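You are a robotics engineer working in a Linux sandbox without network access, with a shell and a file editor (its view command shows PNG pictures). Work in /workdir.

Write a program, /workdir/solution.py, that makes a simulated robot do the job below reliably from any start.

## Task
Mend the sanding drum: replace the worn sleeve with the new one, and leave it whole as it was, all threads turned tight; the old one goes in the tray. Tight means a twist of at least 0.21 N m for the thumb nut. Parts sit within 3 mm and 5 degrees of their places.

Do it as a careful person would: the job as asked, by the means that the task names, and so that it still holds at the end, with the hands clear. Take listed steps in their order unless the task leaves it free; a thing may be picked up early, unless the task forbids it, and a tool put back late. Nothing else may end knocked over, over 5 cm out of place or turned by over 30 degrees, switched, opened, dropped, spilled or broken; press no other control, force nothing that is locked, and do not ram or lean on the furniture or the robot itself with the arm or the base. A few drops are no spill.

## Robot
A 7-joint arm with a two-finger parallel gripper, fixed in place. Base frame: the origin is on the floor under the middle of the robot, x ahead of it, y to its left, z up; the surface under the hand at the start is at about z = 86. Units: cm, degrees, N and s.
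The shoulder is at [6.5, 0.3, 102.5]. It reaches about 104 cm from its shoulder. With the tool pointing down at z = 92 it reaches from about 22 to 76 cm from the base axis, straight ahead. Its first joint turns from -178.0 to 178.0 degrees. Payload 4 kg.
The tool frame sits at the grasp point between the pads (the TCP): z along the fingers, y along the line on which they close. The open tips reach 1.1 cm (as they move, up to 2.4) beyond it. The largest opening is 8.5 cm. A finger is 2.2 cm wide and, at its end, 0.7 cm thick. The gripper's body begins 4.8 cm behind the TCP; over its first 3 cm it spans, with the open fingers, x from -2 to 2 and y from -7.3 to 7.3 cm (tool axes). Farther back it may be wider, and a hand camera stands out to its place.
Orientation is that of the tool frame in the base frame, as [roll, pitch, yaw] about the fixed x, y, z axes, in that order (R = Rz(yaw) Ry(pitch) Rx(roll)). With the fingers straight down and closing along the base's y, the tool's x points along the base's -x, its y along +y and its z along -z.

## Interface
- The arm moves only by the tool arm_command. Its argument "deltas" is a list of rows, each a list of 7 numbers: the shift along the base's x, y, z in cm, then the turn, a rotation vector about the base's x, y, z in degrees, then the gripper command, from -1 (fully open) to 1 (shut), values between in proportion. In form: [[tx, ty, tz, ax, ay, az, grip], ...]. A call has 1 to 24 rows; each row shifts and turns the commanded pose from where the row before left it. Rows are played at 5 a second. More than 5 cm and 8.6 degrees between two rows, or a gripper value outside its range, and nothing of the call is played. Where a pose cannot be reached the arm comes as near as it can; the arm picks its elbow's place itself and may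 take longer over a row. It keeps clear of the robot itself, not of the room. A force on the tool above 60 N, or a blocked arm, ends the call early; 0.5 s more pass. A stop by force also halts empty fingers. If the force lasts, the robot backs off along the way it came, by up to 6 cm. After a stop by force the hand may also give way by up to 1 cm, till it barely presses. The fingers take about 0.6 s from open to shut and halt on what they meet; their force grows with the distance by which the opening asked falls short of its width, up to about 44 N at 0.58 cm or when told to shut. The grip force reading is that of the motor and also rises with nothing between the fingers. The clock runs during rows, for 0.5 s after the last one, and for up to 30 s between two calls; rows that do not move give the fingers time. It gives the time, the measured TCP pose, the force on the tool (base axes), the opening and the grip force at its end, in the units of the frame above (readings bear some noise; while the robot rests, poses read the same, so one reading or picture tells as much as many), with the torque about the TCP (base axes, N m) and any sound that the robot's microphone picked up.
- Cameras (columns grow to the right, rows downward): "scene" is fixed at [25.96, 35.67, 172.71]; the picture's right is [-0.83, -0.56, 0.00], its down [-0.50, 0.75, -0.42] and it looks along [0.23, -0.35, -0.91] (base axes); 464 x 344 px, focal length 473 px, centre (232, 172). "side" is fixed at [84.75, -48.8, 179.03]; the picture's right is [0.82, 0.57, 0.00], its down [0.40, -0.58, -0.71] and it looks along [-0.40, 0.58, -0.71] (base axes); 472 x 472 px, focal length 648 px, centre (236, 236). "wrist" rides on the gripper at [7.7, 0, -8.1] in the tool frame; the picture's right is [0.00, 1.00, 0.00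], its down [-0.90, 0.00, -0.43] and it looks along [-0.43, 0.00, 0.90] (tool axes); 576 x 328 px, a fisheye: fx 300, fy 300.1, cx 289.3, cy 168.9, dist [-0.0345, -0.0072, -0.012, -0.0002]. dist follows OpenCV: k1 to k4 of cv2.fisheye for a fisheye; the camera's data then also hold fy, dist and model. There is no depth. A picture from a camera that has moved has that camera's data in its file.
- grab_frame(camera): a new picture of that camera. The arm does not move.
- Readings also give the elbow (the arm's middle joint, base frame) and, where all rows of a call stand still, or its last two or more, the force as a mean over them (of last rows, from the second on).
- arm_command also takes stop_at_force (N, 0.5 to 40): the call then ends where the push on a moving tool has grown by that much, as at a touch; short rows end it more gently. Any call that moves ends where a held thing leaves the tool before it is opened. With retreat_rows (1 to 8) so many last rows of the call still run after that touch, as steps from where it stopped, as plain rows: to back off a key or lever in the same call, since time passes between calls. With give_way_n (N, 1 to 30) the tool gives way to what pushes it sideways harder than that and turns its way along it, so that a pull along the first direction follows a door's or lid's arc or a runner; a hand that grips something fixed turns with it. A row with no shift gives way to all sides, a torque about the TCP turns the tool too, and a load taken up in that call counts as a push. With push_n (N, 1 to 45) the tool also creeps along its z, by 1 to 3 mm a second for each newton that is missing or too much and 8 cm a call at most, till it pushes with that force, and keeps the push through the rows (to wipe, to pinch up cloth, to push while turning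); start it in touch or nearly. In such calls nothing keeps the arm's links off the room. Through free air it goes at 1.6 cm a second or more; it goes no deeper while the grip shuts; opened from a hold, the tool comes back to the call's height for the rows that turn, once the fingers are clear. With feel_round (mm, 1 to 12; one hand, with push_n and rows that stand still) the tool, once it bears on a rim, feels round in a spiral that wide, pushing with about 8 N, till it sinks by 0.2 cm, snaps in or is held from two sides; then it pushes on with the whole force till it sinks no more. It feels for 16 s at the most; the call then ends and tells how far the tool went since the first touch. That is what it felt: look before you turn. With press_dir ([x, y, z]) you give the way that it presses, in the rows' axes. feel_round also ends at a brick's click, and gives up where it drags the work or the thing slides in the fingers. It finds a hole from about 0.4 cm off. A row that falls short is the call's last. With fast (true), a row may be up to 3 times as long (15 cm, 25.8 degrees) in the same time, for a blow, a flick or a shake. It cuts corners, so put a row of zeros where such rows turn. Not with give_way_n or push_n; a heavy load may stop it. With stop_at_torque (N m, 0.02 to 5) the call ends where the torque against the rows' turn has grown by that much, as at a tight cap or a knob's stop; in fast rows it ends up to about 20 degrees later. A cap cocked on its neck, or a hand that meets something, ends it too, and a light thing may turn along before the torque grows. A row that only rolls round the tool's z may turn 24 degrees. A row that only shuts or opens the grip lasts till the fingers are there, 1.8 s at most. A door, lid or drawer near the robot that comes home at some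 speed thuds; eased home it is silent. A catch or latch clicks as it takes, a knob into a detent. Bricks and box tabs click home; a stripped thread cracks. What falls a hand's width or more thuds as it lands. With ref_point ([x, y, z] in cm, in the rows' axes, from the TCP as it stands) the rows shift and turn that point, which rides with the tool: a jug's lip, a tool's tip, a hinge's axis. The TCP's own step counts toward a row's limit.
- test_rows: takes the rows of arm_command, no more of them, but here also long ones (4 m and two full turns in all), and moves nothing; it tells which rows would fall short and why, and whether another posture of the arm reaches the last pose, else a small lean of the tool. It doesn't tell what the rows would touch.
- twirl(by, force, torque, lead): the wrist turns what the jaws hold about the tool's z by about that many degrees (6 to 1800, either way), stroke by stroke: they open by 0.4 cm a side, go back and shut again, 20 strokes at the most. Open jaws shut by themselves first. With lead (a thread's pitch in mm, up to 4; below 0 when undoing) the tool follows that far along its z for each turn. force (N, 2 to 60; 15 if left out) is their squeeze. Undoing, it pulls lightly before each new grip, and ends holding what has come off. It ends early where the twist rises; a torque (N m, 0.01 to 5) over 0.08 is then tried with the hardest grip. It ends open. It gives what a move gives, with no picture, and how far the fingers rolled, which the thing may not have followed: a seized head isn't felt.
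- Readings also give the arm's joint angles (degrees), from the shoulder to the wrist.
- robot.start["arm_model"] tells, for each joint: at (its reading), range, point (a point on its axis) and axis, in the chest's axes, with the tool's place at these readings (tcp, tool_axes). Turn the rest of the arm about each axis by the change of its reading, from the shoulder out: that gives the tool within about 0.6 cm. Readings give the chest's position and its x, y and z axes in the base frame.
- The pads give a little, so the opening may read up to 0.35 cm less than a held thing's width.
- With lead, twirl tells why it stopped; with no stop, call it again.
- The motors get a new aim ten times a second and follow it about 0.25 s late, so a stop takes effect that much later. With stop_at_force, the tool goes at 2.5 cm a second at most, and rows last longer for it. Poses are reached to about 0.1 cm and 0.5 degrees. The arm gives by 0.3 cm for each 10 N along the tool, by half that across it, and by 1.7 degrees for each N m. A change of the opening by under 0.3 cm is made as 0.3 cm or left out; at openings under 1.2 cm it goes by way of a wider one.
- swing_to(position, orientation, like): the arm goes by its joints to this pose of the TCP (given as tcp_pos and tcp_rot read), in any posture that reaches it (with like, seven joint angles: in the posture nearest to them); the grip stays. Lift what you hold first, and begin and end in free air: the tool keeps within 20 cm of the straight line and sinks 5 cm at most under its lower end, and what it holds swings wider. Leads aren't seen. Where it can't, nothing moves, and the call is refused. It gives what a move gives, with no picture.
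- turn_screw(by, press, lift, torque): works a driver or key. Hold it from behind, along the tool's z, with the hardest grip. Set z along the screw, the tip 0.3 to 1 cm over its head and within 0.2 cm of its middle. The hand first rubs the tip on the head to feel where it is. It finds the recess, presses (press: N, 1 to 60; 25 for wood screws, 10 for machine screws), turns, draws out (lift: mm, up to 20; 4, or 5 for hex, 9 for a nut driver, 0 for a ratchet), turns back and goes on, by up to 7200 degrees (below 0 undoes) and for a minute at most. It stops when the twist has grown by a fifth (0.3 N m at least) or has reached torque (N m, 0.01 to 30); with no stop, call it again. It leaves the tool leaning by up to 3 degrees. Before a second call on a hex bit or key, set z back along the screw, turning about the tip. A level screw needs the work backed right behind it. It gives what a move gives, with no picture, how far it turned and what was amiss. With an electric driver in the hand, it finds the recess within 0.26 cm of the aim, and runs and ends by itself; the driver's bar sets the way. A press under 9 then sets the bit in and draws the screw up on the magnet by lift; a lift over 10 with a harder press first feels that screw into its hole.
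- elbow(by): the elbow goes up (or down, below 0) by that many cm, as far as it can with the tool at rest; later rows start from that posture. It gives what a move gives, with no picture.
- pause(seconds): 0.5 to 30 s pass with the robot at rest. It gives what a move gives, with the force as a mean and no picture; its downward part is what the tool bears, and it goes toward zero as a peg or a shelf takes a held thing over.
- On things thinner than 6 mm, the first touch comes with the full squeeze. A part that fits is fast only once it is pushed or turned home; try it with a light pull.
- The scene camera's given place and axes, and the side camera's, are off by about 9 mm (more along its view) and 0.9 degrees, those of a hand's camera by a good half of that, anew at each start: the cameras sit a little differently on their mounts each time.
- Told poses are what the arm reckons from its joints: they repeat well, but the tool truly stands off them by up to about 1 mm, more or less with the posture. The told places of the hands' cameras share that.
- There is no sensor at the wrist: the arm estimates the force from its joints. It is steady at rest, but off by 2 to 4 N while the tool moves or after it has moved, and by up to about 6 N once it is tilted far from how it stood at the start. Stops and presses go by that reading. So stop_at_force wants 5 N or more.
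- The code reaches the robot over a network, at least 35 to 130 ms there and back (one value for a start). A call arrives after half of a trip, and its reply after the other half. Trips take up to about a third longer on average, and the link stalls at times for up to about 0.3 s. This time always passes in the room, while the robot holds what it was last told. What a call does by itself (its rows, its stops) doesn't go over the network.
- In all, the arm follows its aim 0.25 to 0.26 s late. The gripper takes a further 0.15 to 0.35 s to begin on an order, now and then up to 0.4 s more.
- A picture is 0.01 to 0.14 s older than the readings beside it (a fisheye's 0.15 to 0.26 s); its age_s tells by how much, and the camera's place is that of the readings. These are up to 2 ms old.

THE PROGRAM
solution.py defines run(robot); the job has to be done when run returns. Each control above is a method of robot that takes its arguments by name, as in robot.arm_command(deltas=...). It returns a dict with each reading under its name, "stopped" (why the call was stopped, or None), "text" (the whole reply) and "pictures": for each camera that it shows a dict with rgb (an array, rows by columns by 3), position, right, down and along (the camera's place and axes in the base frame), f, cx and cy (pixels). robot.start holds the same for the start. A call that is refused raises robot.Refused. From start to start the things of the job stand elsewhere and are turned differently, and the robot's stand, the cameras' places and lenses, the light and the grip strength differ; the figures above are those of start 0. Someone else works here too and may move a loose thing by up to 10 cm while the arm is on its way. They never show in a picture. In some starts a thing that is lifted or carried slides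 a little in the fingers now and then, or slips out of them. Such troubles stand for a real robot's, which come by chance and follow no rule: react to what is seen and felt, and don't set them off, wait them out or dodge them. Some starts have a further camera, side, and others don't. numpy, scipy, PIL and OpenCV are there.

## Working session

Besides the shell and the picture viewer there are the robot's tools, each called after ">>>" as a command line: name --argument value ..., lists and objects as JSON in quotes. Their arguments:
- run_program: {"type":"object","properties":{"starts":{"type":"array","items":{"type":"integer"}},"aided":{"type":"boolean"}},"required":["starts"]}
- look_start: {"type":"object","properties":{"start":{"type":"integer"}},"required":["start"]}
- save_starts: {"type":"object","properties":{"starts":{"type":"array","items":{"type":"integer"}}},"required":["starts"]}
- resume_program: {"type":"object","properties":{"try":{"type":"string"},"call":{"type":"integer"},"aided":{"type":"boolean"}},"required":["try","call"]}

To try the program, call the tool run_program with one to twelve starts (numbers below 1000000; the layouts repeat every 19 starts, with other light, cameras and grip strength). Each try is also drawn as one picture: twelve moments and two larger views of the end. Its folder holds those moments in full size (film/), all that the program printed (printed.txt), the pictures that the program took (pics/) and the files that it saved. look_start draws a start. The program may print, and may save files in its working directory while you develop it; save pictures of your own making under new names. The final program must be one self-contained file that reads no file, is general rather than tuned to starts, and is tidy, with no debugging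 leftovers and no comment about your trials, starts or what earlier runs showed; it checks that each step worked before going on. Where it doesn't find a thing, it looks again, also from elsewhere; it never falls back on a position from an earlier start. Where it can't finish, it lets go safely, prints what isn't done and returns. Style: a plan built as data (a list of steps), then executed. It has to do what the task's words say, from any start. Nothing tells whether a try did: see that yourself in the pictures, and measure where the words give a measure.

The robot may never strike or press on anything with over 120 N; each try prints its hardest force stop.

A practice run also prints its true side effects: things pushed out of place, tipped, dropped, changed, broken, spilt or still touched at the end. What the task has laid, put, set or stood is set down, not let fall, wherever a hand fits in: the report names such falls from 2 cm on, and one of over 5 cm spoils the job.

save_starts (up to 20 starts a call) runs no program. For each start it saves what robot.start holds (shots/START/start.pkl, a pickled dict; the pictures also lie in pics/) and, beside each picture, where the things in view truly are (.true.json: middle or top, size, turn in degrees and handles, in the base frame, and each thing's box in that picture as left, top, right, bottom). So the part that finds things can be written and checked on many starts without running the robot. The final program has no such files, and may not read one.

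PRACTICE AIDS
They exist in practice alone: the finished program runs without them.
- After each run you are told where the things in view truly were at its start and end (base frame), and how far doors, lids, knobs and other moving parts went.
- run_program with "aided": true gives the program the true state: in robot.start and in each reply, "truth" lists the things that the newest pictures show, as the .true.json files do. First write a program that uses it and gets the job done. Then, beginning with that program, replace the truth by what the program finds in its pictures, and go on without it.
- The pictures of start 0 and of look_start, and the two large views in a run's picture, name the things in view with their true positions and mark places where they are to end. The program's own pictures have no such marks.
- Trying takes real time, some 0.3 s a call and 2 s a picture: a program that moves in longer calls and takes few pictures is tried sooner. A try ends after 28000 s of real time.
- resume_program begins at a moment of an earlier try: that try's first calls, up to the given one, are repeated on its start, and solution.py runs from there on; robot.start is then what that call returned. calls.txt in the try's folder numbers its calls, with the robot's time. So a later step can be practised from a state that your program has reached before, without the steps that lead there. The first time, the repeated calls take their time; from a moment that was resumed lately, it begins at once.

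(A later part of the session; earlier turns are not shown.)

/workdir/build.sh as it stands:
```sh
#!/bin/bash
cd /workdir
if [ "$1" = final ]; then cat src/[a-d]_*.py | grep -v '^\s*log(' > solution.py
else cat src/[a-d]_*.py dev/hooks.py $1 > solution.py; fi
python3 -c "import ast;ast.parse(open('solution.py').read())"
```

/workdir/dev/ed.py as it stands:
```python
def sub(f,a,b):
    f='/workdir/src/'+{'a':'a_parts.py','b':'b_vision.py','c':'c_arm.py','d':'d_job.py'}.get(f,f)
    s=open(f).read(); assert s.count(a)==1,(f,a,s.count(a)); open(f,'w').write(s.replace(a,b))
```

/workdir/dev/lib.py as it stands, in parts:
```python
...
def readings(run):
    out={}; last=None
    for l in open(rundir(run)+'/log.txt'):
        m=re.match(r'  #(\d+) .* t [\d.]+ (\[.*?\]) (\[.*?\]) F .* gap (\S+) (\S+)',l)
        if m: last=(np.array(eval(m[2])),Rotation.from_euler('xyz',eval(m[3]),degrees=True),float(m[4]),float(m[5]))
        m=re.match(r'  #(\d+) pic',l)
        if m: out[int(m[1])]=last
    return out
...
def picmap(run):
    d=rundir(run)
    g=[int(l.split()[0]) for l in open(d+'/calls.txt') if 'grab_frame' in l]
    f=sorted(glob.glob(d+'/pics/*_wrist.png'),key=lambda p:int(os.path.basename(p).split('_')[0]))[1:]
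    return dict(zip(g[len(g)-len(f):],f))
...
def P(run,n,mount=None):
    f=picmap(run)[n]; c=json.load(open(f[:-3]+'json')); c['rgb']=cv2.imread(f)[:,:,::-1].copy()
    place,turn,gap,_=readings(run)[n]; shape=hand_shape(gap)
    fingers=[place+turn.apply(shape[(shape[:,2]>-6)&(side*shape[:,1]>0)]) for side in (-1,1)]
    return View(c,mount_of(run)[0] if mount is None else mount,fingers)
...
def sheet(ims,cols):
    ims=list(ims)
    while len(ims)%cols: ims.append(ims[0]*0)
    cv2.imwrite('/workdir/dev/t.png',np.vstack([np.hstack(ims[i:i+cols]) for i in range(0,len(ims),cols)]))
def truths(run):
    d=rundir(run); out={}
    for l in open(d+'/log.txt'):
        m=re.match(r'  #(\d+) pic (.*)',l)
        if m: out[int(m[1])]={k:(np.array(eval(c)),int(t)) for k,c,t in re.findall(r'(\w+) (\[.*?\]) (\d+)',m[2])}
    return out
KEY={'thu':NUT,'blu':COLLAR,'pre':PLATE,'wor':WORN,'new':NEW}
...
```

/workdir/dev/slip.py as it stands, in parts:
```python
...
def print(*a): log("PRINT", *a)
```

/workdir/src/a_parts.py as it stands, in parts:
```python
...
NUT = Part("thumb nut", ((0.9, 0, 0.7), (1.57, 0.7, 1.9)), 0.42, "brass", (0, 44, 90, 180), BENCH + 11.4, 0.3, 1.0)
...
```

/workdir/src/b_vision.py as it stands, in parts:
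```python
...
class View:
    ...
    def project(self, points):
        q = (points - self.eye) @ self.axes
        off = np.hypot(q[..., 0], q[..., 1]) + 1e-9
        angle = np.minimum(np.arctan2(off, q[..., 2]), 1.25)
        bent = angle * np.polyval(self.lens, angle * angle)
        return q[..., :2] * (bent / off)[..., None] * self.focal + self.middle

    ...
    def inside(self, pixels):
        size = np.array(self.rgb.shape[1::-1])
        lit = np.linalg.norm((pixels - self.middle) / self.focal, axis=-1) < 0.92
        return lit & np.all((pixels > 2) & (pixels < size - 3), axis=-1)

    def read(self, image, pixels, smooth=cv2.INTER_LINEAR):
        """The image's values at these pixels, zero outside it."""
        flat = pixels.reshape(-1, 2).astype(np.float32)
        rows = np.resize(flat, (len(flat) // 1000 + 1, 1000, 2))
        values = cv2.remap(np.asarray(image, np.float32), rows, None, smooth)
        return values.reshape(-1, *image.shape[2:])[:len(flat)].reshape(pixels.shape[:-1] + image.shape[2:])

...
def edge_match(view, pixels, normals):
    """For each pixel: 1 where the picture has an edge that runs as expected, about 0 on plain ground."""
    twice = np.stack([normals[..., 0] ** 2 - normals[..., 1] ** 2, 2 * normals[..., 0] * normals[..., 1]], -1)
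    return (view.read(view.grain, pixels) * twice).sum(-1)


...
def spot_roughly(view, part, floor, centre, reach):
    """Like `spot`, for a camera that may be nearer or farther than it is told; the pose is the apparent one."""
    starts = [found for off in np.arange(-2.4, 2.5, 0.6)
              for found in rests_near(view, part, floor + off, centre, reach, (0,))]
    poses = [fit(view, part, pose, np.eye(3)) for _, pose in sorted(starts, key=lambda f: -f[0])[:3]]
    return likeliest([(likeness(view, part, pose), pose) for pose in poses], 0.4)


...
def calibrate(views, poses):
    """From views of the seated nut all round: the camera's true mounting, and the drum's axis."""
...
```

View /workdir/dev/t.png

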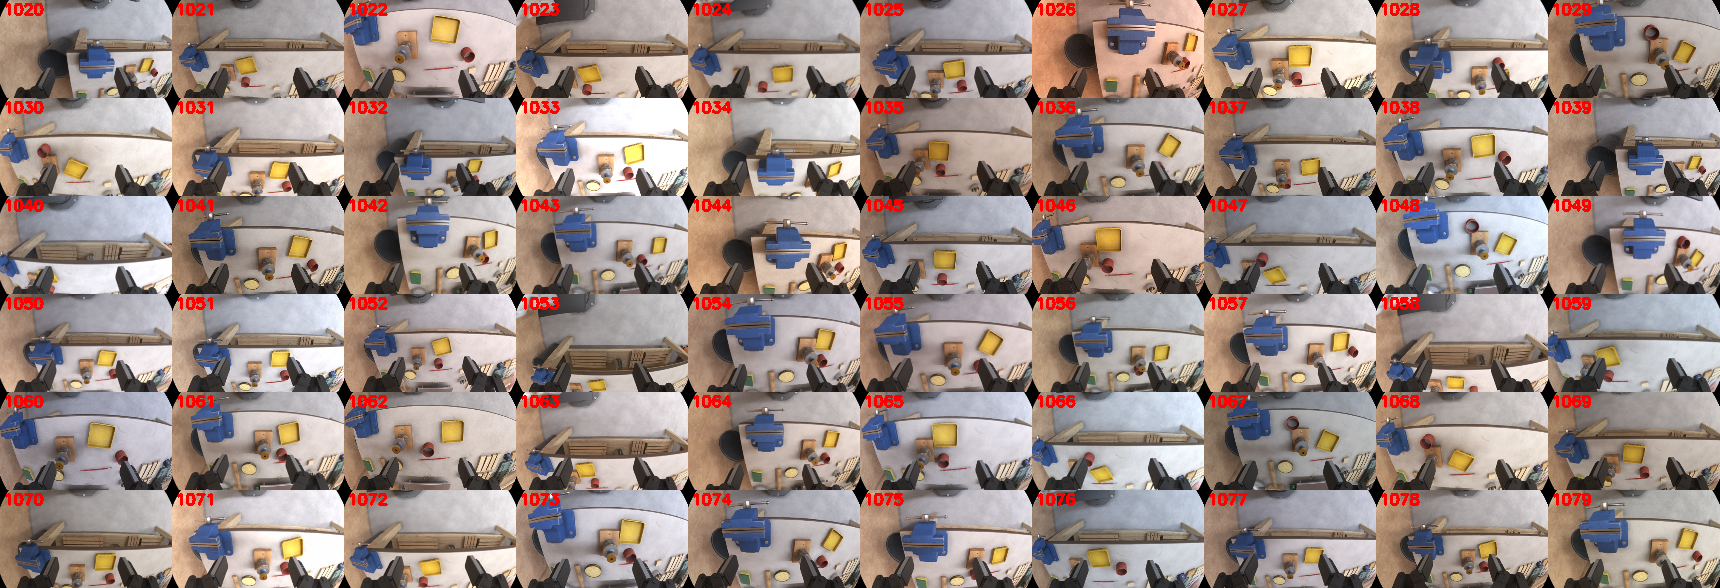

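```bash
cd /workdir/dev && cat t20.py; head -40 ../runs/019_start35/log.txt | cut -c1-200
```

```text
from lib import *
ims=[]
run=sys.argv[1]; T=truths(run)
ns=[n for n in picmap(run) if n<int(sys.argv[2])][-10:]
for n in ns:
    v=P(run,n,np.zeros(6)); g=np.array([*T[n]['thu'][0][:2],NUT.seat])
    r=[f for off in np.arange(-2.4,2.5,.6) for f in rests_near(v,NUT,NUT.seat+off,g,3,(0,))]
    s,p=max(r,key=lambda f:edge_likeness(v,NUT,f[1]))
    px=v.project(skin(NUT,p,v.eye,True))
    hue=(np.degrees(np.arctan2(-v.tint[...,1],v.tint[...,0]))+60)%360-60; sat=np.hypot(v.tint[...,0],v.tint[...,1])
    print(n,round(s,2),round(edge_likeness(v,NUT,p),2),'col',v.read(v.shows('brass'),px).mean().round(2),'open',v.read(v.open,px).mean().round(2),'hue',np.percentile(v.read(hue,px),[15,50,85]).round(),'sat',np.median(v.read(sat,px)).round(2),p.foot-g)
    ims.append(draw(v,[(NUT,p)],sc=.45,label=n))
sheet(ims,5)
> find_drum wall 4846
  #1 swing  t 8.2 [52.85, 12.53, 113.39] [179.9, -24.9, 15.1] F [-1.3, -0.1, -1.1] Tz -0.15 gap 8.5 0.0 j3/7 -10.8 -1.3 el 144.31 
  #2 arm_c  t 9.4 [52.85, 12.53, 113.41] [179.8, -24.9, 15.1] F [-1.2, -0.1, -1.2] Tz -0.15 gap 8.5 0.1 j3/7 -10.8 -1.3 el 144.31 
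  #3 pic new [54.1, 23.0, 88.5] 0 pre [47.4, 13.0, 95.6] 0 blu [47.4, 13.0, 96.8] 0 thu [47.4, 13.0, 98.3] 0 y-90 wor [47.4, 13.0, 92.5] 0
  #4 arm_c  t 12.6 [43.23, 9.97, 113.41] [179.8, -24.9, 15.2] F [-0.3, -0.6, -0.7] Tz -0.12 gap 8.5 0.1 j3/7 -13.7 3.8 el 144.1 
  #5 pic new [54.1, 23.0, 88.5] 0 pre [47.4, 13.0, 95.6] 0 blu [47.4, 13.0, 96.8] 0 thu [47.4, 13.0, 98.3] 0 y-90 wor [47.4, 13.0, 92.5] 0
  #6 arm_c  t 14.9 [43.87, 11.66, 113.41] [179.9, -24.9, 17.3] F [-1.7, -0.6, -0.3] Tz -0.09 gap 8.5 0.0 j3/7 -15.0 3.5 el 144.31 
  #7 pic new [54.1, 23.0, 88.5] 0 pre [47.4, 13.0, 95.6] 0 blu [47.4, 13.0, 96.8] 0 thu [47.4, 13.0, 98.3] 0 y-90 wor [47.4, 13.0, 92.5] 0
  #8 arm_c  t 17.9 [47.24, 12.74, 105.79] [179.9, 0.0, 17.3] F [0.7, 0.2, 0.3] Tz -0.09 gap 8.5 0.2 j3/7 -17.2 -4.8 el 142.52 
  #9 pic new [54.1, 23.0, 88.5] 0 pre [47.4, 13.0, 95.6] 0 blu [47.4, 13.0, 96.8] 0 thu [47.4, 13.0, 98.3] 0 y-90 wor [47.4, 13.0, 92.5] 0
  #10 arm_c  t 23.1 [47.26, 12.77, 105.81] [-179.7, 0.0, -72.6] F [0.8, -1.2, -0.4] Tz -0.12 gap 8.5 0.1 j3/7 -0.7 -89.8 el 142.71 
  #11 pic new [54.1, 23.0, 88.5] 0 pre [47.4, 13.0, 95.6] 0 blu [47.4, 13.0, 96.8] 0 thu [47.4, 13.0, 98.3] 0 y-90 wor [47.4, 13.0, 92.5] 0
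  #12 arm_c  t 25.8 [47.19, 12.75, 103.09] [-179.8, 0.0, -72.6] F [1.0, -0.1, 1.0] Tz -0.02 gap 8.5 0.0 j3/7 -0.7 -89.8 el 142.61 
  #13 pic new [54.1, 23.0, 88.5] 0 pre [47.4, 13.0, 95.6] 0 blu [47.4, 13.0, 96.8] 0 thu [47.4, 13.0, 98.3] 0 y-90 wor [47.4, 13.0, 92.5] 0
  #14 arm_c  t 31.3 [48.34, 8.95, 103.07] [-179.9, 0.0, 17.3] F [-1.1, -1.1, -0.5] Tz -0.21 gap 8.5 0.1 j3/7 -15.3 0.7 el 142.31 
  #15 pic new [54.1, 23.0, 88.5] 0 pre [47.4, 13.0, 95.6] 0 blu [47.4, 13.0, 96.8] 0 thu [47.4, 13.0, 98.3] 0 y-90 wor [47.4, 13.0, 92.5] 0
  #16 arm_c  t 34.0 [45.96, 16.57, 103.05] [-180.0, 0.1, 17.2] F [-0.6, -1.2, 0.4] Tz -0.13 gap 8.5 0.0 j3/7 -17.4 -10.6 el 142.28 
  #17 pic new [54.1, 23.0, 88.5] 0 pre [47.4, 13.0, 95.6] 0 blu [47.4, 13.0, 96.8] 0 thu [47.4, 13.0, 98.3] 0 y-90 wor [47.4, 13.0, 92.5] 0
  #18 arm_c  t 39.5 [47.15, 12.76, 103.1] [179.9, -0.1, 107.2] F [-0.8, -0.4, -0.4] Tz -0.08 gap 8.5 0.0 j3/7 -36.1 77.9 el 141.72 
  #19 pic new [54.1, 23.0, 88.5] 0 pre [47.4, 13.0, 95.6] 0 blu [47.4, 13.0, 96.8] 0 thu [47.4, 13.0, 98.3] 0 y-90 wor [47.4, 13.0, 92.5] 0
  #20 arm_c  t 42.0 [47.13, 12.73, 105.8] [179.9, -0.1, 107.2] F [-0.6, -0.3, 0.6] Tz -0.16 gap 8.5 0.1 j3/7 -36.3 78.7 el 141.99 
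  #21 pic new [54.1, 23.0, 88.5] 0 pre [47.4, 13.0, 95.6] 0 blu [47.4, 13.0, 96.8] 0 thu [47.4, 13.0, 98.3] 0 y-90 wor [47.4, 13.0, 92.5] 0
  #22 arm_c  t 47.4 [47.12, 12.71, 103.1] [-179.9, 0.2, 17.5] F [-1.0, -1.1, 0.6] Tz -0.11 gap 8.5 0.1 j3/7 -17.3 -4.9 el 142.41 
  #23 pic new [54.1, 23.0, 88.5] 0 pre [47.4, 13.0, 95.6] 0 blu [47.4, 13.0, 96.8] 0 thu [47.4, 13.0, 98.3] 0 y-90 wor [47.4, 13.0, 92.5] 0
PRINT find the drum: the thumb nut was not made out from close by
> find_drum wall 4914
  #24 swing  t 50.3 [52.88, 12.47, 113.39] [-179.7, -24.8, 14.7] F [-1.3, 0.2, 0.4] Tz -0.29 gap 8.5 0.1 j3/7 -16.4 -2.1 el 144.31 
  #25 arm_c  t 51.5 [52.85, 12.52, 113.4] [-179.7, -24.8, 14.7] F [-1.0, 0.4, 0.6] Tz -0.3 gap 8.5 0.1 j3/7 -16.4 -2.1 el 144.3 
  #26 pic new [54.1, 23.0, 88.5] 0 pre [47.4, 13.0, 95.6] 0 blu [47.4, 13.0, 96.8] 0 thu [47.4, 13.0, 98.3] 0 y-90 wor [47.4, 13.0, 92.5] 0
  #27 arm_c  t 54.2 [43.18, 9.93, 113.33] [-179.8, -25.0, 14.8] F [-0.7, 0.4, 0.6] Tz -0.17 gap 8.5 0.0 j3/7 -14.0 4.2 el 144.1 
  #28 pic new [54.1, 23.0, 88.5] 0 pre [47.4, 13.0, 95.6] 0 blu [47.4, 13.0, 96.8] 0 thu [47.4, 13.0, 98.3] 0 y-90 wor [47.4, 13.0, 92.5] 0
  #29 arm_c  t 56.4 [43.83, 11.75, 113.41] [-179.7, -24.9, 17.0] F [-1.2, -0.1, -2.1] Tz -0.24 gap 8.5 0.1 j3/7 -15.5 3.6 el 144.3 
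  #30 pic new [54.1, 23.0, 88.5] 0 pre [47.4, 13.0, 95.6] 0 blu [47.4, 13.0, 96.8] 0 thu [47.4, 13.0, 98.3] 0 y-90 wor [47.4, 13.0, 92.5] 0
  #31 arm_c  t 59.5 [47.27, 12.82, 105.78] [179.8, -0.1, 17.1] F [-0.3, -0.8, 0.9] Tz -0.05 gap 8.5 0.1 j3/7 -17.7 -5.4 el 142.51 
  #32 pic new [54.1, 23.0, 88.5] 0 pre [47.4, 13.0, 95.6] 0 blu [47.4, 13.0, 96.8] 0 thu [47.4, 13.0, 98.3] 0 y-90 wor [47.4, 13.0, 92.5] 0
  #33 arm_c  t 65.1 [47.23, 12.79, 105.83] [-179.8, 0.0, -72.5] F [-0.2, -2.2, 0.1] Tz -0.16 gap 8.5 0.1 j3/7 -1.2 -89.9 el 142.69 
  #34 pic new [54.1, 23.0, 88.5] 0 pre [47.4, 13.0, 95.6] 0 blu [47.4, 13.0, 96.8] 0 thu [47.4, 13.0, 98.3] 0 y-90 wor [47.4, 13.0, 92.5] 0
  #35 arm_c  t 67.6 [47.26, 12.8, 103.09] [-179.8, 0.0, -72.5] F [1.2, -1.1, 0.0] Tz -0.11 gap 8.5 0.2 j3/7 -1.2 -89.9 el 142.51 
  #36 pic new [54.1, 23.0, 88.5] 0 pre [47.4, 13.0, 95.6] 0 blu [47.4, 13.0, 96.8] 0 thu [47.4, 13.0, 98.3] 0 y-90 wor [47.4, 13.0, 92.5] 0
  #37 arm_c  t 72.9 [48.5, 9.05, 103.08] [179.9, -0.1, 17.2] F [0.0, -0.1, 0.1] Tz -0.1 gap 8.5 0.1 j3/7 -17.9 -0.5 el 142.22 
```

```bash
cd /workdir/dev && cat > t32.py <<'E'
from lib import *
run=sys.argv[1]; T=truths(run); ims=[]
key=sys.argv[2]; part=KEY[key]; half=int(sys.argv[3]); sc=float(sys.argv[4])
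for n in map(int,sys.argv[5:]):
    v=P(run,n)
    c=T[n][key][0] if key in T[n] else last
    last=c
    u=v.project(c).astype(int)
    im=cv2.copyMakeBorder(v.picture['rgb'][:,:,::-1],200,200,200,200,0)[u[1]+200-half:u[1]+200+half,u[0]+200-half:u[0]+200+half]
    im=cv2.resize(im,None,fx=sc,fy=sc,interpolation=cv2.INTER_CUBIC); cv2.putText(im,str(n),(4,14),0,0.5,(0,0,255),1)
    ims.append(im)
sheet(ims,min(len(ims),int(1700//(2*half*sc))))
E
python3 t32.py 019_start35 thu 65 3 9 11 13 15 17 19 21 23
```

```text
(no output)
```

View /workdir/dev/t.png

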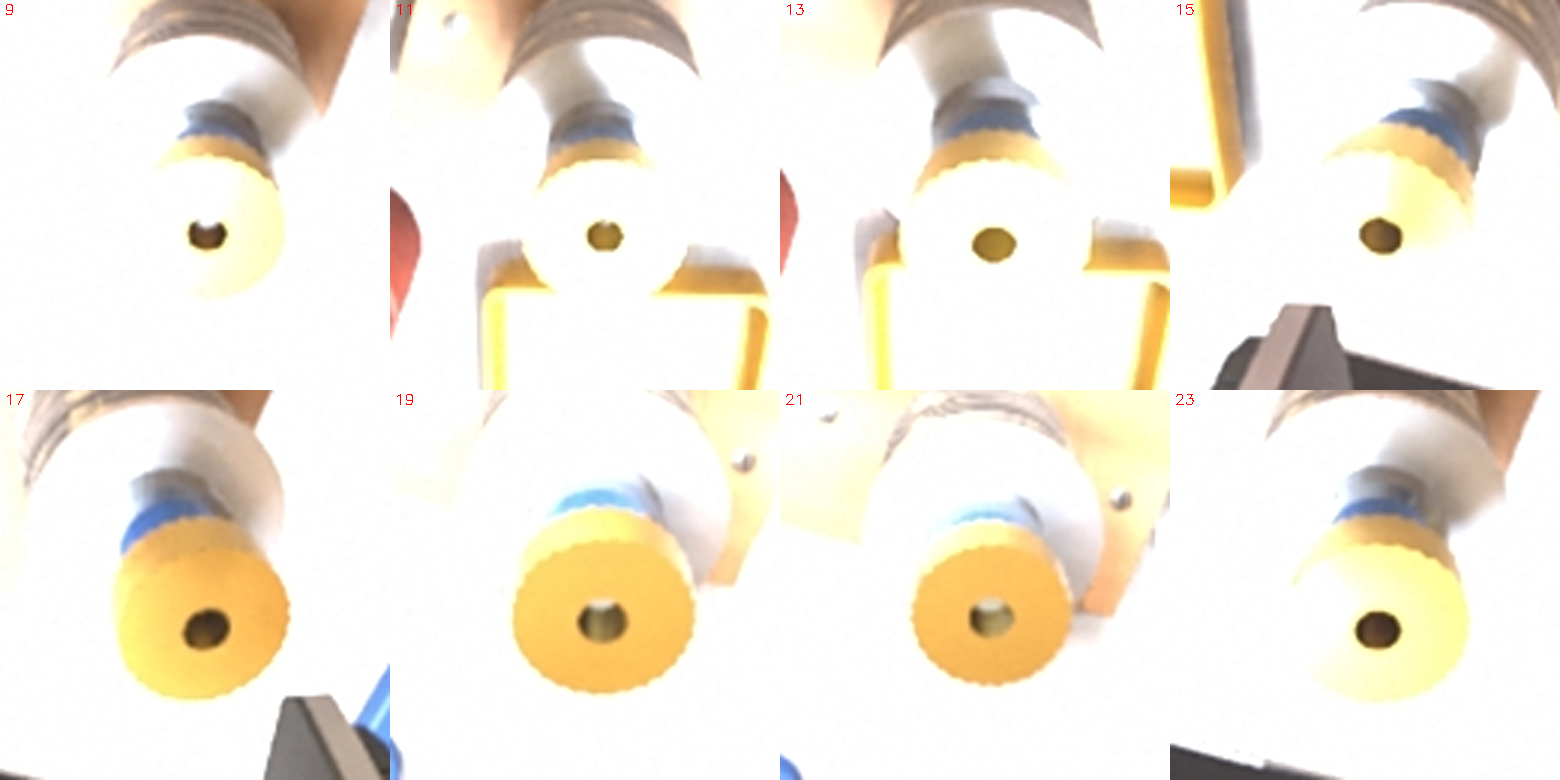

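```bash
cd /workdir && cp -r src old/src_019 && cd dev && cat > e40.py <<'E'
from ed import sub
sub('b','''        self.masks = {}

    def remount''','''        self.washed = ndimage.minimum_filter(smooth.min(2), 3) > 243  # too bright to show anything
        self.masks = {}

    def remount''')
sub('b','''                mask |= (self.rgb.min(2) > 200) & (self.light > 0.12)''','''                mask |= (self.rgb.min(2) > 200) & ((self.light > 0.12) | (self.rgb.max(2) > 245))''')
sub('b','''    match = edge_match(view, pixels, normals)
    off = np.linalg.norm(np.cross(points - pose.foot, pose.axis), axis=1)
    outer = match[off > part.bore + 0.01].mean()
''','''    match, weight = edge_match(view, pixels, normals), 1 - 0.75 * view.read(view.washed, pixels)
    off = np.linalg.norm(np.cross(points - pose.foot, pose.axis), axis=1)

    def mean(chosen):
        return np.average(match[chosen], weights=weight[chosen])

    outer = mean(off > part.bore + 0.01)
''')
sub('b','''    rims = [match[on].mean() for on in''','''    rims = [mean(on) for on in''')
E
python3 e40.py; cat > t21.py <<'E'
from lib import *
for run in sys.argv[1:]:
    T=truths(run); ns=[n for n in picmap(run) if readings(run)[n][0][2]<108][:8]
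    views=[];poses=[];sc=[]
    for n in ns:
        v=P(run,n,np.zeros(6)); g=np.array([*T[n]['thu'][0][:2],NUT.seat]); tr=g
        s=spot_roughly(v,NUT,NUT.seat,g,3); sc.append(s[0] if s else 0)
        if s: views.append(v);poses.append(s[1])
    m,a,f=calibrate(views,poses)
    print(run,np.array(sc),m,a-tr[:2],round(f,3))
E
python3 t21.py 019_start35 019_start36 019_start37; python3 t20.py 019_start35 24
```

```text
019_start35 [0.66 0.57 0.58 0.54 0.84 0.84 0.78 0.72] [-0.34 -0.36 -0.91 -0.5   0.16 -0.28] [-0.06  0.09] 0.032
019_start36 [0.78 0.87 0.87 0.85 0.84 0.89 0.85 0.86] [-0.06 -0.38  0.07  0.7   0.07  0.05] [-0.07  0.04] 0.013
019_start37 [0.78 0.83 0.84 0.87 0.83 0.9  0.82 0.87] [-0.15  0.48  0.59  0.09  0.55 -0.29] [ 0.   -0.06] 0.012
5 0.92 0.92 col 1.0 open 1.0 hue [89. 90. 90.] sat 0.41 [-0.12 -0.11 -2.4 ]
7 0.84 0.84 col 1.0 open 1.0 hue [90. 90. 90.] sat 0.33 [-0.17 -0.22 -2.4 ]
9 0.67 0.67 col 0.96 open 1.0 hue [ 67.  90. 195.] sat 0.05 [-0.73 -0.4  -1.2 ]
11 0.58 0.58 col 0.98 open 1.0 hue [ 55.  99. 193.] sat 0.0 [-0.55  0.47 -0.6 ]
13 0.61 0.61 col 1.0 open 1.0 hue [ 65.  99. 183.] sat 0.0 [-0.57  0.83 -1.2 ]
15 0.55 0.55 col 1.0 open 1.0 hue [ 66.  90. 176.] sat 0.02 [-0.78 -0.31 -1.2 ]
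17 0.84 0.84 col 0.97 open 1.0 hue [64. 71. 84.] sat 0.67 [-0.8  -0.62 -1.2 ]
19 0.84 0.84 col 1.0 open 1.0 hue [71. 74. 88.] sat 0.68 [ 0.35 -0.34 -0.6 ]
21 0.79 0.79 col 0.91 open 1.0 hue [66. 69. 84.] sat 0.68 [ 0.37 -0.32 -0.6 ]
23 0.72 0.72 col 0.99 open 1.0 hue [77. 90. 92.] sat 0.23 [-0.83 -0.45 -1.2 ]
```

```bash
cd /workdir/dev && cat > e41.py <<'E'
from ed import sub
sub('b','''    found = (crests[best] > 0.4) & view.inside(pixels)
    return found, (pixels + shift[:, None] * normals)[found], normals[found]''','''    pixels = pixels + shift[:, None] * normals
    found = (crests[best] > 0.4) & view.inside(pixels) & (view.read(view.washed, pixels) < 0.5)
    return found, pixels[found], normals[found]''')
E
python3 e41.py; python3 t21.py 019_start35 019_start36 019_start37; cd ..; ./build.sh
```

```text
019_start35 [0.66 0.57 0.58 0.54 0.84 0.84 0.78 0.72] [-0.32 -0.37 -0.91 -0.51  0.12 -0.28] [-0.06  0.09] 0.031
019_start36 [0.78 0.87 0.87 0.85 0.84 0.89 0.85 0.86] [-0.06 -0.38  0.07  0.7   0.07  0.05] [-0.07  0.04] 0.013
019_start37 [0.78 0.83 0.84 0.87 0.83 0.9  0.82 0.87] [-0.15  0.48  0.59  0.09  0.55 -0.29] [ 0.   -0.06] 0.012
```

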